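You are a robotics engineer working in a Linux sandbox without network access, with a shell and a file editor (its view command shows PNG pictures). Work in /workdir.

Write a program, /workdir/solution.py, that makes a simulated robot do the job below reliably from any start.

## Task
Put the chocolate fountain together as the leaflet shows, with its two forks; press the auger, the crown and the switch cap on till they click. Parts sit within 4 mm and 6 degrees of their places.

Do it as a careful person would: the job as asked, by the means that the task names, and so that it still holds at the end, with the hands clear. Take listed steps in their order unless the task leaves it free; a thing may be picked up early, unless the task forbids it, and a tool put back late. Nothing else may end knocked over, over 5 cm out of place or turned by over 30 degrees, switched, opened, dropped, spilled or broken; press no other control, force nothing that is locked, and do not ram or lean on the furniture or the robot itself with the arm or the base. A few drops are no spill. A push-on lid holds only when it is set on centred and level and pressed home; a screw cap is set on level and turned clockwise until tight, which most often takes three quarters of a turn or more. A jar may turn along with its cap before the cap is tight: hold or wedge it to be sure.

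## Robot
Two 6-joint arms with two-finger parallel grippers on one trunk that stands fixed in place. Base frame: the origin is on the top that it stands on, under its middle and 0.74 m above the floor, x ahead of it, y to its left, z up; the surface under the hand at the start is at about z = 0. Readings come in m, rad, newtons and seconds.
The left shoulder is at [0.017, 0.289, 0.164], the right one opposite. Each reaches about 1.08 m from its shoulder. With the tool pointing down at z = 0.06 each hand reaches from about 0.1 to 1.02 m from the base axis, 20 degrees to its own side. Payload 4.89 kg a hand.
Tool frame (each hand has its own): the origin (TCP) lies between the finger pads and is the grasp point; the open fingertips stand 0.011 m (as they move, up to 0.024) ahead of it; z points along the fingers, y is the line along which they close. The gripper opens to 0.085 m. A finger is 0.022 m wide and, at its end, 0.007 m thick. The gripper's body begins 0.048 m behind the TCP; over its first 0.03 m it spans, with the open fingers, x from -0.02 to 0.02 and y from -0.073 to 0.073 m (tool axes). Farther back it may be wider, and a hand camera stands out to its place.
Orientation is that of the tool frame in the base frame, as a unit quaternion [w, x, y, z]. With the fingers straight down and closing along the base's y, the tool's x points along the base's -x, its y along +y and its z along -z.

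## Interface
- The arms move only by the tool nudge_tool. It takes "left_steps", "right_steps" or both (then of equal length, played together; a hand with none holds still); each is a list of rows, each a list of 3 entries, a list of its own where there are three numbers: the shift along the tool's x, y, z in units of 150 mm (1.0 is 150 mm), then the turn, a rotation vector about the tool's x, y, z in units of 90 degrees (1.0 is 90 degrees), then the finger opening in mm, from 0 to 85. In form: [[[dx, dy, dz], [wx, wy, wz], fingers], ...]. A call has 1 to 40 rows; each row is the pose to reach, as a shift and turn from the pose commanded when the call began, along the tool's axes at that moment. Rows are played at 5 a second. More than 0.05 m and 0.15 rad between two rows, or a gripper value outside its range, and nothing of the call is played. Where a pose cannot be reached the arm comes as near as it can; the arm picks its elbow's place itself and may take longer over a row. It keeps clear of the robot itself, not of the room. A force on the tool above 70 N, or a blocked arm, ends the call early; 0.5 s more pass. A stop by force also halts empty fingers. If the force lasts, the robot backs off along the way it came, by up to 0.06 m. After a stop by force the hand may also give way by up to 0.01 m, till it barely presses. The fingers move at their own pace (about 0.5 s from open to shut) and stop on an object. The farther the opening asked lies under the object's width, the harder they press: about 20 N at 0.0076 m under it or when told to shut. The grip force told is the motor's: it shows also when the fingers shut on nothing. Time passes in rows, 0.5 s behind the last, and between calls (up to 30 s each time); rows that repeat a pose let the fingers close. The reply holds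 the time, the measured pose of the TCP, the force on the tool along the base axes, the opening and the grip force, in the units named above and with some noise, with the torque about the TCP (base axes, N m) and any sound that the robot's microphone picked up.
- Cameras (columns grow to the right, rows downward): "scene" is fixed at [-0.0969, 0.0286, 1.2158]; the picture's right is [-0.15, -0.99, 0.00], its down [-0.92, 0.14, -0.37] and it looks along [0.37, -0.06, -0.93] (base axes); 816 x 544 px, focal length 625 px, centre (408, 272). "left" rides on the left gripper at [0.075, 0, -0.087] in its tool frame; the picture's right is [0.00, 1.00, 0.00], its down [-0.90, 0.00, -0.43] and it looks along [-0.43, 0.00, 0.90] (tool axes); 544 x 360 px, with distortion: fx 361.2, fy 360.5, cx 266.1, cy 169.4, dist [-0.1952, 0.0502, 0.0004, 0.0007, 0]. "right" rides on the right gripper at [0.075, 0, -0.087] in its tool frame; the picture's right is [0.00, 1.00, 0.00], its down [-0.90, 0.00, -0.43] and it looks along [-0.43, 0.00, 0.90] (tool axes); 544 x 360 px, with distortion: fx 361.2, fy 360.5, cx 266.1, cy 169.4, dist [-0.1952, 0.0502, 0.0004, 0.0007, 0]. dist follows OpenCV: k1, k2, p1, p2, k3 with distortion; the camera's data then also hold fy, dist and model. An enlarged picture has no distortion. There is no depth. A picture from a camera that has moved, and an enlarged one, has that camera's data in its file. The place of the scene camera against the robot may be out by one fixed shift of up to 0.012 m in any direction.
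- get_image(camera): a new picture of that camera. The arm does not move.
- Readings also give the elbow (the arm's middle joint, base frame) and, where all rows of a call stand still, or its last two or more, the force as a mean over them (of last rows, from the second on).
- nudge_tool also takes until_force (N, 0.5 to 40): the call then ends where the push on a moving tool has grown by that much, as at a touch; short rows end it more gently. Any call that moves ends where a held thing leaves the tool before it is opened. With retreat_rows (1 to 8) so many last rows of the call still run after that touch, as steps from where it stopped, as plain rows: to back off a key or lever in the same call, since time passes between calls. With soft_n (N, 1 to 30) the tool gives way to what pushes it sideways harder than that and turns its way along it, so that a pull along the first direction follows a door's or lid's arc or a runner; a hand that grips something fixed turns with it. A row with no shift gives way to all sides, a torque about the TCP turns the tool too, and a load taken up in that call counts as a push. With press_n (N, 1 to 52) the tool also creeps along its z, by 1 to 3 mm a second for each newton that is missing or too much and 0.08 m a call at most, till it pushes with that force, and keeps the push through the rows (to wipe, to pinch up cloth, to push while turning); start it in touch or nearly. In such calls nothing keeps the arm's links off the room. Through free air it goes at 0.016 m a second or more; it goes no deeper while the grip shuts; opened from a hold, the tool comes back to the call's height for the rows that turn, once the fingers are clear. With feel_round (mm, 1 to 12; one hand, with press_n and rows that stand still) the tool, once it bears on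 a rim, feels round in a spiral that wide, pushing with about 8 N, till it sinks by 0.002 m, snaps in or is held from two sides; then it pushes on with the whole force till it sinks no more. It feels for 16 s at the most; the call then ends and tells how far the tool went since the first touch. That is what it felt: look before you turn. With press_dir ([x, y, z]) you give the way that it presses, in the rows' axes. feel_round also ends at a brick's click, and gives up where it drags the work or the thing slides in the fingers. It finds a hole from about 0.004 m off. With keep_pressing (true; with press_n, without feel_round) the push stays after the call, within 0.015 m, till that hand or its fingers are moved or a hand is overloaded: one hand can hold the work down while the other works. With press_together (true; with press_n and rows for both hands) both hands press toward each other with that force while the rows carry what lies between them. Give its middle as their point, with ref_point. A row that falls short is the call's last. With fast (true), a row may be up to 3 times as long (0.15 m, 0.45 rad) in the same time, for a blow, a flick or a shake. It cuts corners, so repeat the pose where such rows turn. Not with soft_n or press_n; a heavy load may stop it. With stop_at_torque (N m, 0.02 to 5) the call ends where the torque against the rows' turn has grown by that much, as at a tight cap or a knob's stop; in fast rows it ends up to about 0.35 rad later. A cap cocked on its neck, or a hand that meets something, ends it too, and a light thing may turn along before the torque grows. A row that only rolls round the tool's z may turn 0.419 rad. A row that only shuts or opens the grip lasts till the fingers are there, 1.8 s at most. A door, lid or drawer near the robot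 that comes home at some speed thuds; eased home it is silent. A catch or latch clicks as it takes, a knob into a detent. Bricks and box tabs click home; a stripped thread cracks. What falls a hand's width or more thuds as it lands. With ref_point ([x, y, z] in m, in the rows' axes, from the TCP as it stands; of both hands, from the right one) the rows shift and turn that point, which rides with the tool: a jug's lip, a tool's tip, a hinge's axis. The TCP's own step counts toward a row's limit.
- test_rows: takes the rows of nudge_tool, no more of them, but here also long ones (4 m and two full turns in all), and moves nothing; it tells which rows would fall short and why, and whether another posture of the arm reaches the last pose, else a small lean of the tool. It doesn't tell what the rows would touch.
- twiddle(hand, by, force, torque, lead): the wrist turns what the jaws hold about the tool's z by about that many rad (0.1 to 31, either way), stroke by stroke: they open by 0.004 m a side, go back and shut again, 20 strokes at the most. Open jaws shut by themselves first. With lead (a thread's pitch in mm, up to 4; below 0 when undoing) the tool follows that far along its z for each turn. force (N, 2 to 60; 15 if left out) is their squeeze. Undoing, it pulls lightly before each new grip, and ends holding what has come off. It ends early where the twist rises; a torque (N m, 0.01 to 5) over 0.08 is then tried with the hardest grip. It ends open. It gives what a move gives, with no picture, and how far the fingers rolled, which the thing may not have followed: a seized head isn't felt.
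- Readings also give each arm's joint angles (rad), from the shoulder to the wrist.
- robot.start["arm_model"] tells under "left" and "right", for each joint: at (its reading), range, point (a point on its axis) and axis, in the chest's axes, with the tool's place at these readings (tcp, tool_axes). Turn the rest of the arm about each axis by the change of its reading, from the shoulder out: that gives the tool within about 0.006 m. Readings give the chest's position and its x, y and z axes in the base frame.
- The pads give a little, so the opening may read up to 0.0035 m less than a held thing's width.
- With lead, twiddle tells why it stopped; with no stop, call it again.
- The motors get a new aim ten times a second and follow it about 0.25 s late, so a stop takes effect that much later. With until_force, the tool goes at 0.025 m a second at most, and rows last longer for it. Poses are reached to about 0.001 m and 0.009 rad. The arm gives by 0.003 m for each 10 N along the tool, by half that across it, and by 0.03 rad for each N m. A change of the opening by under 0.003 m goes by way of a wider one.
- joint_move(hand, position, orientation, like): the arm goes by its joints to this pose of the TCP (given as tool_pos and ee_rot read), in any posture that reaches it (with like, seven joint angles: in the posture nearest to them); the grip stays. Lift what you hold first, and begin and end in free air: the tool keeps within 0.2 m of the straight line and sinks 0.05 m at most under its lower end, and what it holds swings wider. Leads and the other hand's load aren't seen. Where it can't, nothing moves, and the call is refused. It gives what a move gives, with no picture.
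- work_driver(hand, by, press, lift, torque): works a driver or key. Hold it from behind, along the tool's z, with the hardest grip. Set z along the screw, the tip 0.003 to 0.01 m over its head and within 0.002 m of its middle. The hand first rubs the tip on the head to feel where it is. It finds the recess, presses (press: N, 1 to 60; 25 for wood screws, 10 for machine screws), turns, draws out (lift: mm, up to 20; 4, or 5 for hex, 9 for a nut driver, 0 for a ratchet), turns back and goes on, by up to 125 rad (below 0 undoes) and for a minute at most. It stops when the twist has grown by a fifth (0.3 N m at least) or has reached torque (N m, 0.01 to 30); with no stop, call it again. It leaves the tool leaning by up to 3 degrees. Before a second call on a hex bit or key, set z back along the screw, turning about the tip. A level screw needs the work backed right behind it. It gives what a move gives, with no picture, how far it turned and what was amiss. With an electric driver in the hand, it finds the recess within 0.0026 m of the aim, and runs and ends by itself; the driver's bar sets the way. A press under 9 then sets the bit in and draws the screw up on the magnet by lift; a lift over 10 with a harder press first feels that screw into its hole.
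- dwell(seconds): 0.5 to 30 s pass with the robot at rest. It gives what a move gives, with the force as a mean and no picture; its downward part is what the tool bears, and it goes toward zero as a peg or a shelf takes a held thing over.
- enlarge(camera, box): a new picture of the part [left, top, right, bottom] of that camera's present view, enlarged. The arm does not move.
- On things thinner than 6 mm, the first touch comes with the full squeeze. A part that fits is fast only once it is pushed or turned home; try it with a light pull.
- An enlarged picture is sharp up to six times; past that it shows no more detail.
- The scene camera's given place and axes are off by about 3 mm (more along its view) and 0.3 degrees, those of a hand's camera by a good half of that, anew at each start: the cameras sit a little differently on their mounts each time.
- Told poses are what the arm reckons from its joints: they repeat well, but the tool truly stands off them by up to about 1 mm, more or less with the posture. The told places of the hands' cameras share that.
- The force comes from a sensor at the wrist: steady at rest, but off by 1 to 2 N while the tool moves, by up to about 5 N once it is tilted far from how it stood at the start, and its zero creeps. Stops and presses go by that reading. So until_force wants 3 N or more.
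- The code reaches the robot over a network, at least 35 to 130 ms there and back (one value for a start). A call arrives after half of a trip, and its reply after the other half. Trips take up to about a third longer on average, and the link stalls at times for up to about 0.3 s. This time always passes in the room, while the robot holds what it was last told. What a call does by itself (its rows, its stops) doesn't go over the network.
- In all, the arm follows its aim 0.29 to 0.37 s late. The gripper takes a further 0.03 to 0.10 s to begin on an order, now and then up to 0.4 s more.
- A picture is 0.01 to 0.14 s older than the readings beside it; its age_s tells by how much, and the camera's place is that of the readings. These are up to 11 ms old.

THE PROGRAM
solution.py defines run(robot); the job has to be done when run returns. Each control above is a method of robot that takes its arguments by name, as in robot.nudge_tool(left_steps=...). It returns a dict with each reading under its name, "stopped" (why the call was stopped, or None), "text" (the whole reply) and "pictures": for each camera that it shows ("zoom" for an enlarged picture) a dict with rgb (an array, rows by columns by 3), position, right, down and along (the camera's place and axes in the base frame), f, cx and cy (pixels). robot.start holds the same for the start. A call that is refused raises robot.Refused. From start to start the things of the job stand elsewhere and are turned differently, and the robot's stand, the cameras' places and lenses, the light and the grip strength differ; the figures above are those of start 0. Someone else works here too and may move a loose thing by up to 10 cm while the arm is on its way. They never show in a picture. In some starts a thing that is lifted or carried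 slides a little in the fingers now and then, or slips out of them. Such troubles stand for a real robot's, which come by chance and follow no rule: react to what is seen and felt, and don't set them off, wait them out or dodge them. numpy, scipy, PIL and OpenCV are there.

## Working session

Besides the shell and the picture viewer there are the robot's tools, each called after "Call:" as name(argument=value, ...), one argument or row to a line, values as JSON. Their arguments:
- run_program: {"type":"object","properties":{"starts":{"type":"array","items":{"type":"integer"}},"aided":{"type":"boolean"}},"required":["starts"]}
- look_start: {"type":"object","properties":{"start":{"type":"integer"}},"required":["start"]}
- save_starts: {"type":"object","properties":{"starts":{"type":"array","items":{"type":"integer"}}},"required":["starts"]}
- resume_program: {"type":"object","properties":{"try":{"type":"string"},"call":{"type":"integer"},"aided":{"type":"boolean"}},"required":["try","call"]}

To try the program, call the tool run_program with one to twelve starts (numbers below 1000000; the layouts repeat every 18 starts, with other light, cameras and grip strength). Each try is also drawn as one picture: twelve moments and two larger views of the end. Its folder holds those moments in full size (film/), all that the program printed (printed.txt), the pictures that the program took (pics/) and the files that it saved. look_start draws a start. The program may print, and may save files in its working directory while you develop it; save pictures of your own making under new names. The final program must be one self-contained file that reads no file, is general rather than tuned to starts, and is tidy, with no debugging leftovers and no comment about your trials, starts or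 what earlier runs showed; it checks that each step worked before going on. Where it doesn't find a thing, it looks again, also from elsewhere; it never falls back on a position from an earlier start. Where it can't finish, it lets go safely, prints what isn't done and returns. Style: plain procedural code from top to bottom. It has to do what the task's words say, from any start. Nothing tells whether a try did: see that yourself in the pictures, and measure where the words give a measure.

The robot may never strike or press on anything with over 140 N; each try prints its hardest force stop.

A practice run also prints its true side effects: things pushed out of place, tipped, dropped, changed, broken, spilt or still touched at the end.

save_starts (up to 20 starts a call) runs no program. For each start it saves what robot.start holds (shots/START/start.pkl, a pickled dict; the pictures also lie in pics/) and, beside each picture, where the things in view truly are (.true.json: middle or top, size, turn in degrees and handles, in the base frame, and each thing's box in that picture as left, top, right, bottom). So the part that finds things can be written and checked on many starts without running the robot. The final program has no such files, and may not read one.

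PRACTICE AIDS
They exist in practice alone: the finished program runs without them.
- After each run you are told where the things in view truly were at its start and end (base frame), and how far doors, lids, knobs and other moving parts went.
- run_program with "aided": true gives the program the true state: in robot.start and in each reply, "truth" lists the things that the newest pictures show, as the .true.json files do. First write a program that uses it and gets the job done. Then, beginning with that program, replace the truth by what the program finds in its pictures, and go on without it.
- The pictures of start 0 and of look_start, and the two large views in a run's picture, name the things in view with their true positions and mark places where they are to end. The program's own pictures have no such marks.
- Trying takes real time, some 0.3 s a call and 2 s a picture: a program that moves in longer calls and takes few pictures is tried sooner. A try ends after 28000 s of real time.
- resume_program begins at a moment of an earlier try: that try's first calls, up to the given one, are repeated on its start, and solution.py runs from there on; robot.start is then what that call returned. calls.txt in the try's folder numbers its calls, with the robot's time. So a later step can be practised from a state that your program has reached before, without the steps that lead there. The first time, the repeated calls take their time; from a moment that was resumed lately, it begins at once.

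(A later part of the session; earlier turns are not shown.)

```bash
cd /workdir; cat src/40_vision.py src/50_find.py
```

```text
# ---------------------------------------------------------------------------
# Pictures
# ---------------------------------------------------------------------------

MOUNT = {hand: np.zeros(6) for hand in SIDE}    # each camera's shift and turn off its told place
WOOD = {}                                       # hand: the table's redness and brightness in its camera


def camera(view):
    error = MOUNT[view["hand"]]
    return view["position"] + error[:3] @ view["axes"] + BIAS[view["hand"]], turn(error[3:]).T @ view["axes"]


def project(view, points):
    """Columns, rows and depths."""
    eye, axes = camera(view)
    local = (points - eye.astype(points.dtype)) @ axes.T.astype(points.dtype)
    depth = np.maximum(local[..., 2], 0.01)
    x, y = np.clip(local[..., 0] / depth, -3, 3), np.clip(local[..., 1] / depth, -3, 3)
    if "dist" in view:
        k1, k2, p1, p2, k3 = map(float, view["dist"])
        square = x * x + y * y
        gain = 1 + square * (k1 + square * (k2 + square * k3)) + 2 * (p1 * y + p2 * x)
        x, y = x * gain + p2 * square, y * gain + p1 * square
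    return view["f"] * x + view["cx"], view.get("fy", view["f"]) * y + view["cy"], depth


def sample(image, columns, rows, blend=cv2.INTER_LINEAR):
    count = columns.size
    maps = np.zeros((2, -(-max(count, 1) // 1024) * 1024), np.float32)
    maps[:, :count] = columns.ravel(), rows.ravel()
    values = cv2.remap(image, *maps.reshape(2, -1, 1024), blend)
    return values.reshape(-1, *image.shape[2:])[:count].reshape(*columns.shape, *image.shape[2:])


def view_from(hand, picture):
    """A picture, with the depth at which the robot itself blocks each pixel."""
    view = dict(picture, hand=hand, axes=np.array([picture[key] for key in ("right", "down", "along")]), cache={})
    view["log"] = np.log(cv2.GaussianBlur(picture["rgb"].astype(np.float32), (0, 0), 0.7) + 10)
    pole = [(-0.232 * rise, 0, 0.11 + rise, 0.024) for rise in np.arange(0, 0.7, 0.025)]
    balls = [pole, [(x, 0, 0.103, 0.036) for x in np.linspace(-0.09, 0.045, 6)], [(0, 0, 0.03, 0.058)]]
    for side in SIDE:
        balls += [placed(hand_balls(round(NOW[side + "_opening"], 3))[:-2], tool_now(side))[0] + [0, 0, 0, 0.8 * MM],
                  arm_balls(side, joints_now(side))[0] + [0, 0, 0, 0.008]]
    balls = np.concatenate(balls)
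    columns, rows, depths = project(view, balls[:, :3])
    view["blocked"] = np.full(view["log"].shape[:2], 9.0, np.float32)
    for k in np.argsort(-depths):
        if depths[k] > balls[k, 3] + 0.02:
            cv2.circle(view["blocked"], (int(columns[k]), int(rows[k])), int(view["f"] * balls[k, 3] / depths[k]) + 1,
                       float(depths[k] - balls[k, 3]), -1)
    view["blocked"][[0, 1, -2, -1]] = view["blocked"][:, [0, 1, -2, -1]] = 0
    return view


def unexplained(views, things):
    """The pictures with these things and the walls blanked out."""
    blanked = []
    for view in views:
        blocked, (eye, axes) = view["blocked"].copy(), camera(view)
        for name, pose in things.items():
            for points in cover_points(name):
                points = pose[0] + points @ pose[1].T
                local = (points - eye) @ axes.T
                ahead = np.hypot(local[:, 0], local[:, 1]) < 1.6 * local[:, 2]
                if ahead.sum() > 2:
                    hull = cv2.convexHull(np.int32(np.stack(project(view, points[ahead])[:2], -1)))
                    cv2.fillConvexPoly(blocked, hull, 0)
                    cv2.polylines(blocked, [hull], True, 0, 1 + int(0.004 * view["f"] / np.median(local[ahead, 2])))
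        blanked.append(dict(view, blocked=blocked))
    return blanked


@lru_cache(None)
def cover_points(name):
    """Sets of points whose outlines cover a thing in a picture."""
    if name == "base":
        return [grid(np.linspace(-0.07, 0.07, 8), np.linspace(-0.13, 0.13, 12), 0.013)] + [
            part_balls(piece)[:, :3] + offset for piece, offset in PIECES[name]]
    if name == "leaflet":
        return [np.concatenate([grid(np.zeros(1), np.linspace(-1, 1, 15) * LEAFLET_HALF) + share * LEAFLET_SIDE
                                for share in np.linspace(0, 1, 12)])]
    if name.endswith("wall"):
        along = EYE[1] if name == "back wall" else EYE[0]
        return [np.array([(start + run) * along + rise * UP for run in (0, 0.05, 0.1) for rise in np.arange(0, 0.6, 0.04)])
                for start in np.arange(-1, 1, 0.1)]
    return [part_balls(name)[:, :3]] if name in PIECES else []


def in_sight(view, columns, rows, depths):
    return depths < sample(view["blocked"], columns, rows, cv2.INTER_NEAREST)


def learn_wood(hand, views):
    pixels = np.concatenate([view["log"][view["blocked"] > 1][::7] for view in views if view["hand"] == hand])
    redness = pixels[:, 0] - pixels[:, 2]
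    wood = (redness > np.percentile(redness, 40)) & (abs(pixels[:, 1] - pixels[:, ::2].mean(1)) < 0.12)
    WOOD[hand] = np.median(redness[wood]), np.median(pixels[wood, 1])


def colour_map(view, colour):
    """How much each pixel looks like this colour, from 0 to 1."""
    if colour not in view["cache"]:
        red, green, blue = cv2.split(view["log"])
        paleness, brightness = 1 - (red - blue) / WOOD[view["hand"]][0], green - WOOD[view["hand"]][1]
        greenness = green - (red + blue) / 2
        evidence = {"wood": (0.4 - paleness) / 0.2,
                    "pale": (paleness - 0.3) / 0.25,
                    "cream": np.minimum((paleness - 0.2) / 0.2, (brightness + 0.15) / 0.3),
                    "white": np.minimum((paleness - 0.45) / 0.25, (brightness + 0.2) / 0.3),
                    "black": np.minimum((paleness - 0.45) / 0.25, -brightness / 0.4),
                    "red": (-greenness - 0.1) / 0.1,
                    "green": np.minimum((greenness - 0.14) / 0.1, (green - red + 0.04) / 0.1),
                    "yellow": np.minimum((greenness - 0.16) / 0.1, (red - green) / 0.08)}[colour]
        view["cache"][colour] = np.clip(0.5 + evidence, 0, 1).astype(np.float32)
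    return view["cache"][colour]


def edge_map(view, blur):
    """The edges' directions as doubled angles, of length 1 at a strong edge; the blur is in pixels."""
    if blur not in view["cache"]:
        smooth = cv2.GaussianBlur(view["log"], (0, 0), 0.5 * blur)
        dx, dy = (cv2.Sobel(smooth, cv2.CV_32F, k, 1 - k) / 8 for k in (1, 0))
        xx, yy, xy = ((a * b).sum(-1) for a, b in ((dx, dx), (dy, dy), (dx, dy)))
        field = np.dstack([xx - yy, 2 * xy]) / (xx + yy + (0.1 / (1 + blur)) ** 2)[..., None]
        view["cache"][blur] = cv2.GaussianBlur(field, (0, 0), 0.5 * blur)
    return view["cache"][blur]


# ---------------------------------------------------------------------------
# Outlines, and fitting them to pictures
# ---------------------------------------------------------------------------

COLOURS = {"cap": "black", "basin": "pale", "auger": "white", "tower": "pale", "large tier": "cream",
           "middle tier": "cream", "small tier": "cream", "crown": "pale", "green fork": "green",
           "yellow fork": "yellow", "motor": "red", "switch": "pale", "base": "red", "leaflet": "white",
           "board": "wood", "back wall": "pale", "side wall": "pale"}

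# Things with straight edges: lines of corners along these, and points on their face.
LEAFLET_SIDE = np.array([LEAFLET_DEPTH, 0, LEAFLET_HEIGHT])
STRAIGHT = {
    "leaflet": ([[0.6 * LEAFLET_SIDE + [0, LEAFLET_HALF, 0], [0, LEAFLET_HALF, 0.002], [0, -LEAFLET_HALF, 0.002],
                  0.6 * LEAFLET_SIDE - [0, LEAFLET_HALF, 0]]],
                [[0.004, y, 0.008] for y in np.linspace(-0.2, 0.2, 12)]),
    "board": ([[[x, y, BOARD_TOP] for x, y in BOARD_HALF * [[1, 1], [1, -1], [-1, -1], [-1, 1], [1, 1]]]],
              [[0, 0.3, BOARD_TOP], [0, -0.3, BOARD_TOP]]),
    "back wall": ([[[0, -0.55, 0], [0, 0.55, 0]]], [[0, y, 0.025] for y in np.linspace(-0.55, 0.55, 12)]),
    "side wall": ([[[-0.25, 0, 0], [0.3, 0, 0]]], [[x, 0, 0.025] for x in np.linspace(-0.25, 0.3, 12)]),
}


def hidden_by(corners, points, eye):
    """Whether a round body stands between points and the eye, all in its own frame."""
    ray = unit(eye - points)
    climb = np.where(abs(ray[:, 2:]) < 1e-5, 1e-5, ray[:, 2:])
    (r, z), (dr, dz) = corners[:, :2].T, (np.roll(corners, -1, 0) - corners)[:, :2].T
    slope = (ray[:, :2] / climb)[:, None]
    start, along = points[:, None, :2] + slope * (z - points[:, 2:])[..., None], slope * dz[:, None]
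    a, b, c = (along ** 2).sum(-1) - dr ** 2, (start * along).sum(-1) - r * dr, (start ** 2).sum(-1) - r ** 2
    with np.errstate(invalid="ignore", divide="ignore"):
        shares = (-b + np.sqrt(b * b - a * c) * [[[1]], [[-1]]]) / a
        return ((shares >= 0) & (shares <= 1) & ((z + shares * dz - points[:, 2:]) / climb > 0.5 * MM)).any((0, 2))


def round_outline(piece, eye):
    """The rims and flanks of a round piece as seen from an eye in its frame: points, tangents and weights."""
    corners = PROFILES[piece]
    bearing, distance = np.arctan2(eye[1], eye[0]), max(np.hypot(*eye[:2]), 1e-6)
    found = []
    sides = (np.roll(corners, -1, 0) - corners)[:, :2]
    for (r, z, weight), (dr, dz), (dr_before, dz_before) in zip(corners, sides, np.roll(sides, 1, 0)):
        if weight:
            angles = bearing + np.linspace(0, 2 * np.pi, 30 + int(r / MM), endpoint=False)
            x, y = np.cos(angles), np.sin(angles)
            out, up = x * eye[0] + y * eye[1] - r, eye[2] - z
            shows = (weight > 0) | ((out * dz - up * dr) * (out * dz_before - up * dr_before) < 0)
            found.append(np.c_[r * x, r * y, z + 0 * x, -y, x, 0 * x, abs(weight) * np.sqrt(r) * 12 / len(x) * shows][shows])
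        if abs(dz) > 2 * MM and r > 0 and abs(r + (eye[2] - z) * dr / dz) < distance:
            length = np.hypot(dr, dz)
            count = 1 + int(length / 0.003)
            shares = (np.arange(count) + 0.5)[:, None] / count
            for angle in bearing + np.array([1, -1]) * np.arccos((r + (eye[2] - z) * dr / dz) / distance):
                spoke = np.array([np.cos(angle), np.sin(angle), 0])
                flank = dr * spoke + dz * UP
                found.append(np.c_[r * spoke + z * UP + shares * flank, np.tile(flank / length, (count, 1)),
                                   np.full(count, 10 * length / count)])
    found = np.concatenate(found)
    found[:, 6] *= np.linalg.norm(np.cross(found[:, 3:6], unit(eye - found[:, :3])), axis=1)
    return found[~hidden_by(corners, found[:, :3], eye)]


def straight_outline(name):
    found = []
    for corners in np.array(STRAIGHT[name][0], float):
        for start, end in zip(corners, corners[1:]):
            points = np.linspace(start, end, int(np.linalg.norm(end - start) / 0.012))[1:-1]
            found.append(np.c_[points, np.tile(unit(end - start), (len(points), 1)), np.ones(len(points))])
    return np.concatenate(found)


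def outline(name, pose, eye):
    local_eye = (eye - pose[0]) @ pose[1]
    found = np.concatenate([straight_outline(name)] if name in STRAIGHT else
                           [round_outline(piece, local_eye - offset) + np.r_[offset, 0, 0, 0, 0]
                            for piece, offset in PIECES[name]])
    return pose[0] + found[:, :3] @ pose[1].T, found[:, 3:6] @ pose[1].T, found[:, 6]


def unobstructed(points, eye, things):
    """Whether the lines of sight pass the things."""
    lengths = np.r_[np.arange(0.003, 0.04, 0.003), np.arange(0.04, 0.25, 0.006)]
    ray = eye - points
    trail = points[:, None] + np.minimum(lengths / np.linalg.norm(ray, axis=1)[:, None], 0.9)[..., None] * ray[:, None]
    clear, core = np.ones(len(points), bool), trail.mean(0)
    spread = np.linalg.norm(trail - core, axis=-1).max(0)
    for name, pose in things.items():
        near = distance_to(name, pose, core) < spread
        clear &= np.all(distance_to(name, pose, trail[:, near]) > 0.5 * MM, axis=1)
    return clear


def evenly(rows, weights, count):
    marks = np.cumsum(weights)
    return rows[np.searchsorted(marks, (np.arange(count) + 0.5) / count * marks[-1])]


@lru_cache(None)
def templates(piece):
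    """Edge points, their tangents and surface points, for eyes 0, 4, ... 180 degrees off the axis toward x."""
    corners = PROFILES[piece]
    skin = []
    for start, end in zip(corners[:, :2], np.roll(corners[:, :2], -1, 0)):
        count = 1 + int(np.linalg.norm(end - start) * (start[0] + end[0]) / 2 / radius(piece) * 1500)
        r, z = (start + RANDOM.uniform(0.15, 0.85, (count, 1)) * (end - start)).T
        angles = RANDOM.uniform(0, 2 * np.pi, count)
        dr, dz = unit(end - start)
        skin.append(np.c_[r * np.cos(angles), r * np.sin(angles), z, dz * np.cos(angles), dz * np.sin(angles),
                          np.full(count, -dr)])
    skin = np.concatenate(skin)
    edges, faces = [], []
    for angle in np.radians(np.arange(0, 181, 4)):
        toward = np.array([np.sin(angle), 0, np.cos(angle)])
        eye = 0.35 * toward + height(piece) / 2 * UP
        found = round_outline(piece, eye)
        edges.append(evenly(found[:, :6], found[:, 6], 72))
        faces.append(evenly(skin[:, :3], abs(skin[:, 3:] @ toward) * ~hidden_by(corners, skin[:, :3], eye), 24))
    return np.float32(edges), np.float32(faces)


def posed_templates(name, poses, eye, every):
    """Edge points, tangents and surface points in the room, for a batch of poses."""
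    places, axes = poses
    if name in STRAIGHT:
        edges, faces = straight_outline(name)[None, ::every], np.array(STRAIGHT[name][1])[None]
    else:
        z, toward = axes[..., 2], unit(eye - middle(name, poses))
        y = unit(np.cross(z, toward) + 1e-7)
        axes = np.stack([np.cross(y, z), y, z], -1)
        index = np.round(degrees_between(z, toward) / 4).astype(int)
        edges, faces = (table[:, ::every][index] for table in templates(PIECES[name][0][0]))
    places, axes = np.float32(places[:, None]), np.float32(axes.transpose(0, 2, 1))
    return places + np.float32(edges[..., :3]) @ axes, np.float32(edges[..., 3:6]) @ axes, places + np.float32(faces) @ axes


def rate(name, poses, views, grain, every=1):
    """How well each pose agrees with the pictures' edges and colours, at a coarseness in metres."""
    if name == "base":
        return sum(rate(piece, (poses[0] + poses[1] @ offset, poses[1]), views, grain, every)
                   for piece, offset in PIECES[name]) / len(PIECES[name])
    sums = np.zeros((4, len(poses[0])))
    for view in views:
        columns, rows, depths = project(view, poses[0])
        margin = 9999 if name in STRAIGHT else view["f"] * 0.1 / depths
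        high, wide = np.array(view["blocked"].shape) / 2
        near = np.flatnonzero((abs(columns - wide) < wide + margin) & (abs(rows - high) < high + margin))
        if not len(near):
            continue
        blur = float(2 ** np.clip(np.round(np.log2(grain * view["f"] / np.median(depths[near]))), 0, 4))
        for batch in np.array_split(near, 1 + len(near) // 4000):
            points, tangents, faces = posed_templates(name, picked(poses, batch), camera(view)[0], every)
< truncated lines 281-291 >
...0.0, axes=EYE):
    """How far a pose may be off, as columns of (shift, turn); the angles are in degrees."""
    sizes = np.r_[np.ones(3) * shift, np.radians(np.r_[np.ones(2) * lean, spin])]
    return np.kron(np.eye(2), axes) * sizes


def nudged(pose, change, pivot):
    spin = turn(change[..., 3:])
    return pivot + change[..., :3] + spin @ (pose[0] - pivot), spin @ pose[1]


def pivot_of(name, pose):
    return middle(name, pose) if name in PIECES else pose[0]


def climb(name, pose, views, freedom, grains, pivot=None):
    """Random search round a pose, ever finer; gives the best pose and its rating."""
    pivot = pivot_of(name, pose) if pivot is None else pivot
    best, spread = np.zeros(6), np.eye(6)
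    for grain in np.repeat(grains, 2):
        tries = best + np.r_[np.zeros((1, 6)), RANDOM.normal(size=(250, 6)) @ spread]
        ratings = rate(name, nudged(pose, tries @ freedom.T, pivot), views, grain)
        order = np.argsort(0.004 * (tries ** 2).sum(1) - ratings)[:25]
        best, spread = tries[order[:4]].mean(0), (tries[order] - tries[order].mean(0)).T
        spread = np.linalg.cholesky(spread @ spread.T / 25 + 1e-4 * np.eye(6)).T
    return nudged(pose, freedom @ best, pivot), ratings[order[0]]


def edges_across(name, pose, view, reach, things):
    """Looks across the outline; gives its points, normals and weights, and the offsets and strengths of edges."""
    eye = camera(view)[0]
    points, tangents, weights = outline(name, pose, eye)
    keep = in_sight(view, *project(view, points))
    share = weights[keep].sum() / weights.sum()
    if share < 0.15:
        return None
    keep[keep] = unobstructed(points[keep], eye, things)
    if keep.sum() < 12:
        return None
    points, tangents, weights = points[keep], tangents[keep], weights[keep] / weights.sum()
    normals = unit(np.cross(tangents, points - eye))
    pixel = np.median(project(view, points)[2]) / view["f"]
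    step = max(0.6 * pixel, 0.08 * MM)
    offsets = np.arange(-int(reach / step) - 6, int(reach / step) + 7) * step
    grid = (points[:, None, None] + offsets[:, None, None] * normals[:, None, None]
            + np.linspace(-1, 1, 5)[:, None] * min(3 * pixel, 1.2 * MM) * tangents[:, None, None])
    values = sample(view["log"], *project(view, grid)[:2]).mean(2)
    slopes = np.linalg.norm(values[:, 3:] - values[:, :-3], axis=-1)
    before, here, after = slopes[:, :-2], slopes[:, 1:-1], slopes[:, 2:]
    peaks = (here > before) & (here >= after)
    where = offsets[2:-3] + step * (0.5 + (after - before) / np.maximum(4 * here - 2 * before - 2 * after, 1e-9))
    return points, normals, weights, np.where(peaks, where, 1.0), peaks * here ** 2 / (here ** 2 + 0.07 ** 2), pixel


def fit(name, pose, views, freedom, pivot=None, calibrate=None):
    """Least squares on the nearest edges; gives the pose and the share of the outline that lies on edges.

    With `calibrate` (a hand), that camera's mount is fitted as well."""
    pivot = pivot_of(name, pose) if pivot is None else pivot
    things = {**WORLD, **{held: compose(tool_now(hand), grip) for hand, (held, grip) in HELD.items()}}
    things = {other: things[other] for other in things
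              if other not in (name, "table", "back wall", "side wall") and name not in dict(PIECES.get(other, ()))}
    mount_slack = np.r_[np.full(3, 1.5 * MM), np.full(3, 0.003)] * bool(calibrate)
    solution, fitted, quality = np.zeros(12), pose, 0.0
    for reach in (4 * MM, 3 * MM, 2 * MM, 1 * MM) if calibrate else (2 * MM, 1 * MM, 0.6 * MM):
        found = []
        for view in views:
            edges = edges_across(name, fitted, view, reach, things)
            if edges:
                (points, normals, *rest), (eye, axes) = edges, camera(view)
                gains = np.c_[np.c_[normals, np.cross(points - pivot, normals)] @ freedom,
                              np.c_[normals @ axes.T, np.cross(points - eye, normals) @ axes.T] * -mount_slack]
                found.append((gains, gains @ solution, *rest))
        if not found:
            return pose, 0.0
        for width in reach * np.array([0.6, 0.5, 0.4, 0.3, 0.3]):
            matrix, pull, matched = np.eye(12), np.zeros(12), np.zeros(2)
            for gains, before, weights, where, strengths, pixel in found:
                wanted = where + before[:, None]
                votes = strengths * np.exp(-0.5 * ((wanted - (gains @ solution)[:, None]) / np.hypot(width, pixel / 2)) ** 2)
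                trust = 40 * weights / (votes.sum(1) + 0.15) / ((0.25 * MM) ** 2 + pixel ** 2 / 4)
                matrix += gains.T @ (gains * (trust * votes.sum(1))[:, None])
                pull += gains.T @ (trust * (votes * wanted).sum(1))
                matched += weights @ votes.max(1), weights.sum()
            solution, quality = np.linalg.solve(matrix, pull), matched[0] / (matched[1] + 0.05)
        fitted = nudged(pose, freedom @ solution[:6], pivot)
        if calibrate:
            MOUNT[calibrate] = solution[6:] * mount_slack
    return fitted, quality


# ---------------------------------------------------------------------------
# Finding things
# ---------------------------------------------------------------------------

# The parts in the order of search, with the rating from which an upright one is believed.
SURE = {"basin": 0.55, "large tier": 0.6, "middle tier": 0.6, "small tier": 0.6, "green fork": 0.25,
        "yellow fork": 0.25, "auger": 0.38, "tower": 0.4, "crown": 0.55, "cap": 0.48}
LEADS = {}      # name: rated poses where it may be


def axes_at(lean, count):
    bearings = np.arange(count) * 2 * np.pi / count
    lean = np.radians(lean)
    return np.c_[np.sin(lean) * np.cos(bearings), np.sin(lean) * np.sin(bearings), np.full(count, np.cos(lean))]


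@lru_cache(None)
def steady_leans(name):
    """The leans at which a part rests on level ground, in degrees."""
    corners = PROFILES[PIECES[name][0][0]][:, :2] / MM
    hull = cv2.convexHull(np.float32(np.r_[corners, corners * [-1, 1]]))[:, 0]
    sides = np.roll(hull, -1, 0) - hull
    side = max((side for side in sides if side[1] > 5), key=np.linalg.norm)
    return 0, round(np.degrees(np.arctan2(side[1], side[0]))), 180


def resting_ways(name):
    """The ways in which a part may stand or lie, as (lean in degrees, bearings to try), the upright ones first."""
    lying = steady_leans(name)[1]
    if height(name) > 0.1:
        return [(0, 1)], [(lying, 32)] + [(180, 1)] * (name == "tower")
    if radius(name) > 0.03:
        return [(0, 1), (13, 6)], [(30, 10), (lying, 10), (160, 6), (180, 1)]
    return [(0, 1)], [(30, 8), (55, 10), (lying, 14), (118, 12), (150, 8), (180, 1)]


def likelihood(name, pose):
    """A weight on a pose's rating: things mostly stand upright, and lean oddly only at the board's edge."""
    lean = degrees_between(pose[1][:, 2], UP)
    odd = np.abs(lean - np.array(steady_leans(name))).min() > 8
    at_edge = abs((abs((middle(name, pose) - WORLD["board"][0]) @ WORLD["board"][1])[:2] - BOARD_HALF).max()) < (
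        max(radius(name), height(name) / 2) + 0.01)
    return 1.0 if lean < 8 else 0.93 if at_edge or not odd else 0.75


def resting_height(name, lean):
    """How high a part's middle is over what it rests on."""
    r, z = PROFILES[PIECES[name][0][0]][:, :2].T
    return np.max(r * np.sin(np.radians(lean)) - (z - height(name) / 2) * np.cos(np.radians(lean)))


def ground_under(points):
    return BOARD_TOP * (distance_to("board", WORLD["board"], points * [1, 1, 0]) < 0)


def rested(name, pose):
    """The pose at the steady lean that it nearly has, and on the table or the board if it nearly touches."""
    axis, centre = pose[1][:, 2], middle(name, pose)
    for lean in steady_leans(name):
        levels = resting_height(name, lean) + np.array([0, BOARD_TOP])
        level = levels[np.argmin(abs(centre[2] - levels))]
        if abs(degrees_between(axis, UP) - lean) < (3 if height(name) > 0.1 else 6) and abs(centre[2] - level) < 0.006:
            if "fork" not in name:
                axis = unit(axis * [1, 1, 0]) * np.sin(np.radians(lean)) + np.cos(np.radians(lean)) * UP
            return centre * [1, 1, 0] + level * UP - axis * height(name) / 2, frame_along(axis)
    sunk = gap_to({ground: WORLD[ground] for ground in ("table", "board")}, placed(part_balls(name), pose))[0]
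    return pose[0] - np.clip(sunk + MM, -0.004, 0) * UP, pose[1]


def coloured(name, points, views, size):
    """Whether the pictures show the part's colour within some size of these points."""
    votes, looks = np.zeros((2, len(points)))
    for view in views:
        columns, rows, depths = project(view, points)
        seen = in_sight(view, columns, rows, depths)
        if seen.any():
            span = 1 + 2 * int(min(size * view["f"] / np.median(depths[seen]), 60))
            spread = cv2.dilate(cv2.blur(colour_map(view, COLOURS[name]), (3, 3)), np.ones((span, span), np.uint8))
            votes, looks = votes + seen * sample(spread, columns, rows), looks + seen
    return votes > 0.55 * looks + 0.01


def wood_round(name, points, views):
    """How much of a ring round each point shows bare wood."""
    ring = np.float32(points[:, None] + axes_at(90, 12) * (max(radius(name), height(name) / 2) + 0.018))
    votes, looks = np.full((2, len(points)), 0.5)
    for view in views:
        columns, rows, depths = project(view, ring)
        seen = in_sight(view, columns, rows, depths)
        votes, looks = votes + (seen * sample(colour_map(view, "wood"), columns, rows)).sum(1), looks + seen.sum(1)
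    return votes / looks


def best_apart(name, poses, ratings, count):
    """The best few poses that differ from one another."""
    chosen, centres = [], pivot_of(name, poses)
    for k in np.argsort(-ratings)[:400]:
        if all(np.linalg.norm(centres[k] - centres[j]) > 0.012 or np.abs(poses[1][k] - poses[1][j]).max() > 0.5
               for j in chosen):
            chosen.append(k)
    return [picked(poses, k) for k in chosen[:count]]


def candidates(name, spots, ways, views):
    """Rated poses of a part whose middle is over one of the spots, the best first."""
    others = world_without(name, "table", "board", name.replace("fork", "holder"))
    tries = []
    for lean, count in ways:
        centres = spots + (ground_under(spots) + resting_height(name, lean))[:, None] * UP
        centres = centres[coloured(name, centres, views, 0.5 * radius(name))]
        centres = centres[wood_round(name, centres * [1, 1, 0], views) > 0.6]
        for other, pose in others.items():
            centres = centres[distance_to(other, pose, centres) > 0.004]
        for axis in axes_at(lean, count):
            tries.append((centres - axis * height(name) / 2, np.broadcast_to(frame_along(axis), (len(centres), 3, 3))))
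    poses = joined(*tries)
    if not len(poses[0]):
        return []
    if len(poses[0]) > 3000:
        poses = picked(poses, np.argsort(-rate(name, poses, views, 3 * MM, every=3))[:3000])
    found = []
    for pose in best_apart(name, poses, rate(name, poses, views, 3 * MM), 3 + len(ways)):
        level = abs(pose[1][2, 2]) > 0.999
        freedom = slack([3 * MM, 3 * MM, 1.5 * MM]) if level else slack(3 * MM, 3 if height(name) > 0.1 else 8, 4)
        pose, rating = climb(name, pose, views, freedom, [3 * MM, 1.5 * MM, 1 * MM])
        if gap_to(others, placed(part_balls(name), pose))[0] > -0.006:
            found.append((rating * likelihood(name, pose), pose))
    return sorted(found, key=lambda entry: -entry[0])


def find_flat(name, spots, yaws, views):
    """Finds a thing that can only be shifted and turned on the level."""
    poses = np.repeat(spots, len(yaws), 0), np.tile(yawed(yaws), (len(spots), 1, 1))
    tries = best_apart(name, poses, rate(name, poses, views, 6 * MM, every=2), 4)
    return max((climb(name, pose, views, slack([5 * MM, 5 * MM, 0], spin=1.5), [3 * MM, 1.5 * MM]) for pose in tries),
               key=lambda entry: entry[1])


def find_board(views):
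    """The board is the darker oblong under the base."""
    near = np.arange(-0.06, 0.061, 0.003)
    spots = grid(near, near) + WORLD["base"][0] * [1, 1, 0]
    axes = WORLD["base"][1]
    edges = straight_outline("board")[::2]
    points, outward = edges[:, :3] @ axes.T, np.cross(UP, edges[:, 3:6]) @ axes.T
    steps, looks = np.zeros((2, len(spots)))
    for view in views:
        for span in (0.005, 0.012, 0.025):
            inner, outer = (project(view, np.float32(spots[:, None] + points + side * span * outward)) for side in (-1, 1))
            seen = in_sight(view, *inner) & in_sight(view, *outer)
            step = sample(view["log"], *outer[:2])[..., 1] - sample(view["log"], *inner[:2])[..., 1]
            steps, looks = steps + (np.clip(step, -0.2, 0.2) * seen).sum(1), looks + seen.sum(1)
    return spots[np.argmax(steps / (looks + 1))], axes


def find_room(views):
    """Finds the base, the leaflet, the two walls and the board."""
    spots = grid(np.arange(0.1, 0.6, 0.006), np.arange(-0.35, 0.35, 0.006), BOARD_TOP)
    spots = spots[coloured("motor", spots + 0.058 * UP, views, 0.02)]
    if not len(spots):
        return False
    hub = find_flat("motor", spots, np.zeros(1), views)[0][0]
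    WORLD["base"], rating = find_flat("base", hub[None], np.arange(0, 360, 2.0), views)
    spots = grid(np.arange(0.1, 0.35, 0.008), np.arange(-0.25, 0.25, 0.016)) + hub * [1, 1, 0]
    WORLD["leaflet"] = find_flat("leaflet", spots, np.arange(-8, 9, 2.0), views)[0]
    views = unexplained(views, {name: WORLD[name] for name in ("base", "leaflet")})
    for name, spots in (("back wall", grid(WORLD["leaflet"][0][0] + np.arange(0.16, 0.35, 0.004), hub[1:2])),
                        ("side wall", grid(hub[:1], np.arange(0.48, 0.85, 0.004)))):
        WORLD[name] = find_flat(name, spots, np.arange(-4, 5, 2.0), views)[0]
    WORLD["board"] = find_board(views)
    return rating > 0.2


def search(name, views, ways, spots=None):
    """Rated poses of a part in what the known things leave of the pictures."""
    spots = grid(np.arange(-0.1, 0.8, 0.005), np.arange(-0.7, 0.72, 0.005)) if spots is None else spots
    return candidates(name, spots, ways, unexplained(views, world_without(name, name.replace("fork", "holder"))))


def find_parts(names, views):
    """Finds the parts that stand upright, then those that don't."""
    upright = {}
    for name in names:
        WORLD.pop(name, None)
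    for name in names:
        upright[name] = search(name, views, resting_ways(name)[0])
        if upright[name] and upright[name][0][0] > SURE[name]:
            WORLD[name] = rested(name, upright[name][0][1])
            LEADS[name] = upright[name]
    for name in names:
        if name not in WORLD:
            LEADS[name] = sorted(search(name, views, sum(resting_ways(name), [])), key=lambda entry: -entry[0])
            if LEADS[name]:
                WORLD[name] = rested(name, LEADS[name][0][1])
```

```bash
cd /workdir; cat src/60_look.py src/70_grasp.py
```

```text
# ---------------------------------------------------------------------------
# Looking
# ---------------------------------------------------------------------------

LENS = {}       # hand: its camera's focal lengths, centre and distortion
CALIBRATED = []

# Where the left camera stands, what it looks at and its heading; the right one mirrors that.
SURVEY = [((0.36, 0.08, 0.54), (0.50, 0.08, 0), 0), ((0.36, 0.34, 0.54), (0.50, 0.42, 0), 0),
          ((0.30, 0.28, 0.54), (0.22, 0.36, 0), -20), ((0.24, 0.08, 0.54), (0.14, 0.12, 0), -30)]


def aimed(eyes, target, headings):
    """Tool poses that point the hand's camera at a target."""
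    along = unit(target - eyes)
    right = unit(np.cross(yawed(headings)[..., 0], along))
    axes = np.stack([right, np.cross(along, right), along], -1) @ CAMERA_AXES
    return eyes - axes @ CAMERA_AT, axes


def whole_view(robot, hand):
    return view_from(hand, robot.get_image(camera=hand)["pictures"][hand])


def extent(name, pose):
    """Points that span a thing."""
    return pose[0] + np.concatenate([part_balls(piece)[:, :3] + offset for piece, offset in PIECES[name]]) @ pose[1].T


def close_up(robot, hand, points, margin):
    """An enlarged picture of some points and a margin round them."""
    place, axes = tool_now(hand)
    columns, rows, depths = project(dict(LENS[hand], hand=hand, position=place - BIAS[hand] + axes @ CAMERA_AT,
                                         axes=CAMERA_AXES @ axes.T), points)
    pixels, size = np.c_[columns, rows], np.array([544, 360])
    low, high = np.clip(pixels.min(0), 0, size), np.clip(pixels.max(0), 0, size)
    half = np.clip((high - low) / 2 + margin * LENS[hand]["f"] / np.median(depths), [45, 30], size / 2)
    centre = np.clip((low + high) / 2, half, size - half)
    frame = np.r_[centre - half, centre + half].round().astype(int).tolist()
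    return view_from(hand, robot.enlarge(camera=hand, box=frame)["pictures"]["zoom"])


def effort(hand, joints):
    """How far the arm has to turn to get to these joint angles."""
    return np.abs(joints - joints_now(hand)) @ [1.0, 1.0, 1.0, 0.6, 0.6, 0.35]


def viewpoints(hand, target, size, distance, things):
    """Joint angles that give the camera a clear view of a point, and the directions from there to the camera."""
    directions = np.concatenate([axes_at(lean, count) for lean, count in ((0, 1), (12, 6), (24, 12), (36, 12))])
    ring = target + axes_at(80, 6) * size
    directions = directions[[unobstructed(ring, target + distance * way, things).mean() > 0.8 for way in directions]]
    headings = np.tile(np.arange(0, 360, 30), len(directions))
    directions = np.repeat(directions, 12, 0)
    joints = solve_joints(hand, aimed(target + distance * directions, target, headings))
    solved = np.isfinite(joints).all(1)
    joints, directions = joints[solved], directions[solved]
    if not len(joints):
        return joints, directions
    links = np.concatenate([arm_balls(hand, joints),
                            np.repeat(arm_balls(OTHER[hand], joints_now(OTHER[hand]))[:, :6], len(joints), 0)], 1)
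    along = np.clip(np.sum((links[..., :3] - target) * directions[:, None], -1), 0, distance - 0.08)
    aside = np.linalg.norm(links[..., :3] - target - along[..., None] * directions[:, None], axis=-1) - links[..., 3]
    good = ((aside - size * (1 - along / distance)).min(1) > 0) & (arm_gap(hand, joints) > 0.03)
    good &= gap_to(WORLD, placed(hand_balls(WIDE_OPEN), tool_poses(hand, joints))) > 0.03
    return joints[good], directions[good]


def stations(robot, hand, name, count, distance, rolling=0.0):
    """Takes the camera to several places round a thing, pausing at each."""
    target = middle(name, WORLD[name])
    things = world_without(name, "table", "board", name.replace("fork", "holder"))
    options = [viewpoints(hand, target, radius(name), reach, things) for reach in (distance, distance + 0.07)]
    joints, directions = (np.concatenate(column) for column in zip(*options))
    if not len(joints):
        return
    merits = -0.5 * (np.arange(len(joints)) >= len(options[0][0])) - abs(degrees_between(directions, UP) - 24) / 40
    sideways = tool_poses(hand, joints)[1][..., 1]
    for _ in range(count + 4):
        best = np.argmax(merits - 0.5 * effort(hand, joints))
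        if count == 0 or merits[best] < -50:
            return
        if travel(robot, hand, joints[best]):
            merits += np.minimum(degrees_between(directions, directions[best]), 40) / 12
            merits += rolling * np.minimum(degrees_between(sideways, sideways[best]), 100) / 100
            count -= 1
            yield
        merits[np.abs(joints - joints[best]).max(1) < 0.3] = -99


def park(robot, hand):
    """Folds an arm out of the way, unless it is already."""
    places = parking_places(hand)
    if effort(hand, places).min() > 0.1:
        any(travel(robot, hand, place) for place in places[:4])


def survey(robot, shift=NOWHERE):
    """Pictures of the whole table, from both hands."""
    views = []
    for hand in SIDE:
        if hand not in HELD:
            mirror = np.array([1, -SIDE[hand], 1])
            set_fingers(robot, hand, WIDE_OPEN)
            for eye, target, heading in SURVEY:
                joints = solve_joints(hand, aimed((eye + shift) * mirror, target * mirror, heading * mirror[1]))[0]
                if np.isfinite(joints).all():
                    travel(robot, hand, joints)
                views.append(whole_view(robot, hand))
            park(robot, hand)
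    return views


def calibrate(robot, hand):
    """Fits the camera's mount to views of the base, and makes this arm agree with the other on where it is."""
    views = [close_up(robot, hand, extent("base", WORLD["base"]), 0.01)
             for _ in stations(robot, hand, "base", 5, 0.26, rolling=2.5)]
    base, quality = fit("base", WORLD["base"], views, slack([4 * MM, 4 * MM, 1 * MM], spin=1), calibrate=hand)
    if quality < 0.3:
        MOUNT[hand] = np.zeros(6)
        return
    if not CALIBRATED:
        WORLD["base"] = base[0] * [1, 1, 0] + BOARD_TOP * UP, base[1]
    BIAS[hand] = WORLD["base"][0] - base[0]
    CALIBRATED.append(hand)


def refine(name, pose, views, shift):
    """The best fit near a pose, with its rating and the share of its outline that lies on edges."""
    lean = 2.5 if height(name) > 0.1 else 7
    for freedom in (slack(shift, lean, 0, pose[1]), slack(1.5 * MM, lean / 2, 0, pose[1])):
        pose, rating = climb(name, pose, views, freedom, [2 * MM, 1 * MM, 0.5 * MM])
    pose, quality = fit(name, pose, views, slack(1.5 * MM, lean / 2, 0, pose[1]))
    return (pose[0], frame_along(pose[1][:, 2])), rate(name, picked(pose, None), views, 0.7 * MM)[0], quality


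def near_spots(centre, reach, step):
    offsets = np.arange(-reach, reach + step / 2, step)
    return grid(offsets, offsets) + centre * [1, 1, 0]


def examine(robot, hand, name):
    """Looks closely where a part is thought to be; gives the pictures if it is there."""
    views = [close_up(robot, hand, extent(name, WORLD[name]), 0.018)
             for _ in stations(robot, hand, name, 2, 0.2 + max(radius(name), height(name) / 2) / 2)]
    if not views:
        return None
    found = search(name, views, sum(resting_ways(name), []), near_spots(middle(name, WORLD[name]), 0.015, 0.003))
    fits = [refine(name, pose, views, 2.5 * MM) for pose in [WORLD[name]] + [pose for _, pose in found[:3]]]
    pose, rating, quality = max(fits, key=lambda entry: (entry[1] + entry[2]) * likelihood(name, entry[0]))
    if rating < 0.2 or quality < 0.35:
        return None
    WORLD[name] = rested(name, pose)
    return views


def look_round(robot, hand, name):
    """Looks for a part in the wider neighbourhood of where it was."""
    centre = middle(name, WORLD[name])
    views = [whole_view(robot, hand) for _ in stations(robot, hand, name, 3, 0.36)]
    found = search(name, views, sum(resting_ways(name), []), near_spots(centre, 0.17, 0.005))
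    if found:
        WORLD[name] = rested(name, found[0][1])
    return bool(found)
# ---------------------------------------------------------------------------
# Choosing grasps
# ---------------------------------------------------------------------------

# The bands that the pads may hold, as (radius, from height, to height) in mm.
BANDS = {"cap": [(13, 0, 14.7)], "basin": [(25, 4, 28.5)], "auger": [(4, 104, 125)],
         "tower": [(14.5, 100, 130), (17, 71, 100), (19.5, 42, 71)], "large tier": [(24.1, 18.3, 32)],
         "middle tier": [(21.7, 18.3, 32)], "small tier": [(19.2, 18.3, 32)], "crown": [(25, 22, 23)],
         "green fork": [(6, 84, 118)], "yellow fork": [(6, 84, 118)]}
BEST_TILT = {"large tier": 40, "middle tier": 30, "small tier": 30}
SPARE = 0.012       # how much wider than a part the fingers open
SPINS = yawed(np.arange(0, 360, 10))
GROUND = ("table", "board", "base")


@lru_cache(None)
def grasps(name):
    """Ways to hold a part, as (merit, width, the tool's pose in the part's frame)."""
    found = []
    for band, (r, low, high) in enumerate(np.array(BANDS[name]) * MM):
        tip, touch = tip_reach(2 * r), np.linspace(low, high, 15)[:, None] * UP
        aims = np.array([(x * MM, 0, tip - depth * MM) for x in range(-8, 9, 2) for depth in range(2, 24, 2)])
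        for tilt in range(-130, 131, 10):
            axes = TOOL_DOWN @ turn([0, np.radians(tilt), 0])
            places = (low + high) / 2 * UP - aims @ axes.T
            x, _, z = ((touch - places[:, None]) @ axes).transpose(2, 0, 1)
            inside = np.minimum(0.011 - abs(x), np.minimum(tip - z, z - tip + 0.035))
            balls = placed(hand_balls(round(2 * r + 0.005, 3)), (places, np.broadcast_to(axes, (len(places), 3, 3))))
            gaps, lowest = gap_to({name: (NOWHERE, EYE)}, balls), (balls[..., 2] - balls[..., 3]).min(1)
            merits = (np.minimum((inside > MM).mean(1) * (high - low), 0.022) / 0.012
                      + np.minimum(inside.max(1), 0.007) / 0.005 + aims[:, 2] / 0.1 - abs(aims[:, 0]) / 0.04
                      + np.minimum(gaps / 0.002 - 1.2, 0) - 2 * (lowest < 2.5 * MM)
                      - abs(tilt - BEST_TILT.get(name, 0)) / 50 - 0.3 * band)
            merits[(gaps < 1.4 * MM) | (inside.max(1) < 4 * MM)] = -np.inf
            for _ in range(3):
                best = np.argmax(merits)
                if np.isfinite(merits[best]):
                    found.append((merits[best], 2 * r, (places[best], axes)))
                merits[lowest < lowest[best] + 1.5 * MM] = -np.inf
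    return sorted(found, key=lambda grasp: -grasp[0])


def round_about(pose, tool):
    """The tool's poses for a grasp at every bearing round a part."""
    level = unit(np.cross(UP, pose[1][:, 2]) + 1e-9 * EYE[1])
    return compose((pose[0], np.stack([np.cross(level, pose[1][:, 2]), level, pose[1][:, 2]], -1) @ SPINS), tool)


def lifted(pose, rise):
    return pose[0] + rise * UP, pose[1]


def ease(hands, poses, width, things, rise):
    """For each hand, how well it can come straight down to each pose and leave again; -inf if it can't."""
    joints = {hand: np.array([solve_joints(hand, lifted(poses, up)) for up in (0, rise)]) for hand in hands}
    usable = np.any([np.isfinite(angles).all((0, 2)) for angles in joints.values()], axis=0)
    gaps = np.full(len(usable), 0.015)
    for up, opening in [(0, width)] + [(up, width + SPARE) for up in np.linspace(0, rise, 2 + int(rise / 0.025))]:
        balls = placed(hand_balls(round(opening, 3)), lifted(picked(poses, usable), up))
        gaps[usable] = np.minimum(gaps[usable], np.minimum(
            gap_to({name: things[name] for name in things if name not in GROUND}, balls, 0.015),
            2 * gap_to({name: things[name] for name in things if name in GROUND}, balls, 0.008)))
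        usable &= gaps > 0.003
    merits = {}
    for hand, angles in joints.items():
        good = usable & np.isfinite(angles).all((0, 2))
        merits[hand] = np.full(len(good), -np.inf)
        if good.any():
            room = np.minimum(*(arm_gap(hand, level[good]) for level in angles))
            margin = np.minimum(angles - JOINT_LOW, JOINT_HIGH - angles)[:, good].min((0, 2))
            merits[hand][good] = np.where(room > 0.018, np.log(gaps[good] / 0.015) + 1.5 * np.log(np.maximum(room, MM) / 0.05)
                                          + np.minimum(margin, 0.5) - 0.5 - 0.15 * abs(angles[0, good, 5]), -np.inf)
    return merits


def plans(name, hands, goals, rise):
    """Ways to take a part from where it is to one of the goals, the best first.

    Each is (merit, hand, width, the tool's pose at the part, the goal)."""
    things, found = world_without(name), []
    for merit, width, tool in grasps(name):
        if len(found) > 8 and merit < sorted(plan[0] for plan in found)[-3]:
            break
        takes = round_about(WORLD[name], tool)
        take_merits = ease(hands, takes, width, things, 0.06)
        able = [hand for hand in hands if np.isfinite(take_merits[hand]).any()]
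        if not able:
            continue
        puts = joined(*(round_about(goal, tool) for goal in goals))
        put_merits = ease(able, puts, width, things, rise)
        for hand in able:
            put = np.argmax(put_merits[hand])
            for take in np.argsort(-take_merits[hand])[:3]:
                total = merit + take_merits[hand][take] + put_merits[hand][put]
                if np.isfinite(total):
                    found.append((total, hand, width, picked(takes, take), goals[put // len(SPINS)]))
    return sorted(found, key=lambda plan: -plan[0])
```

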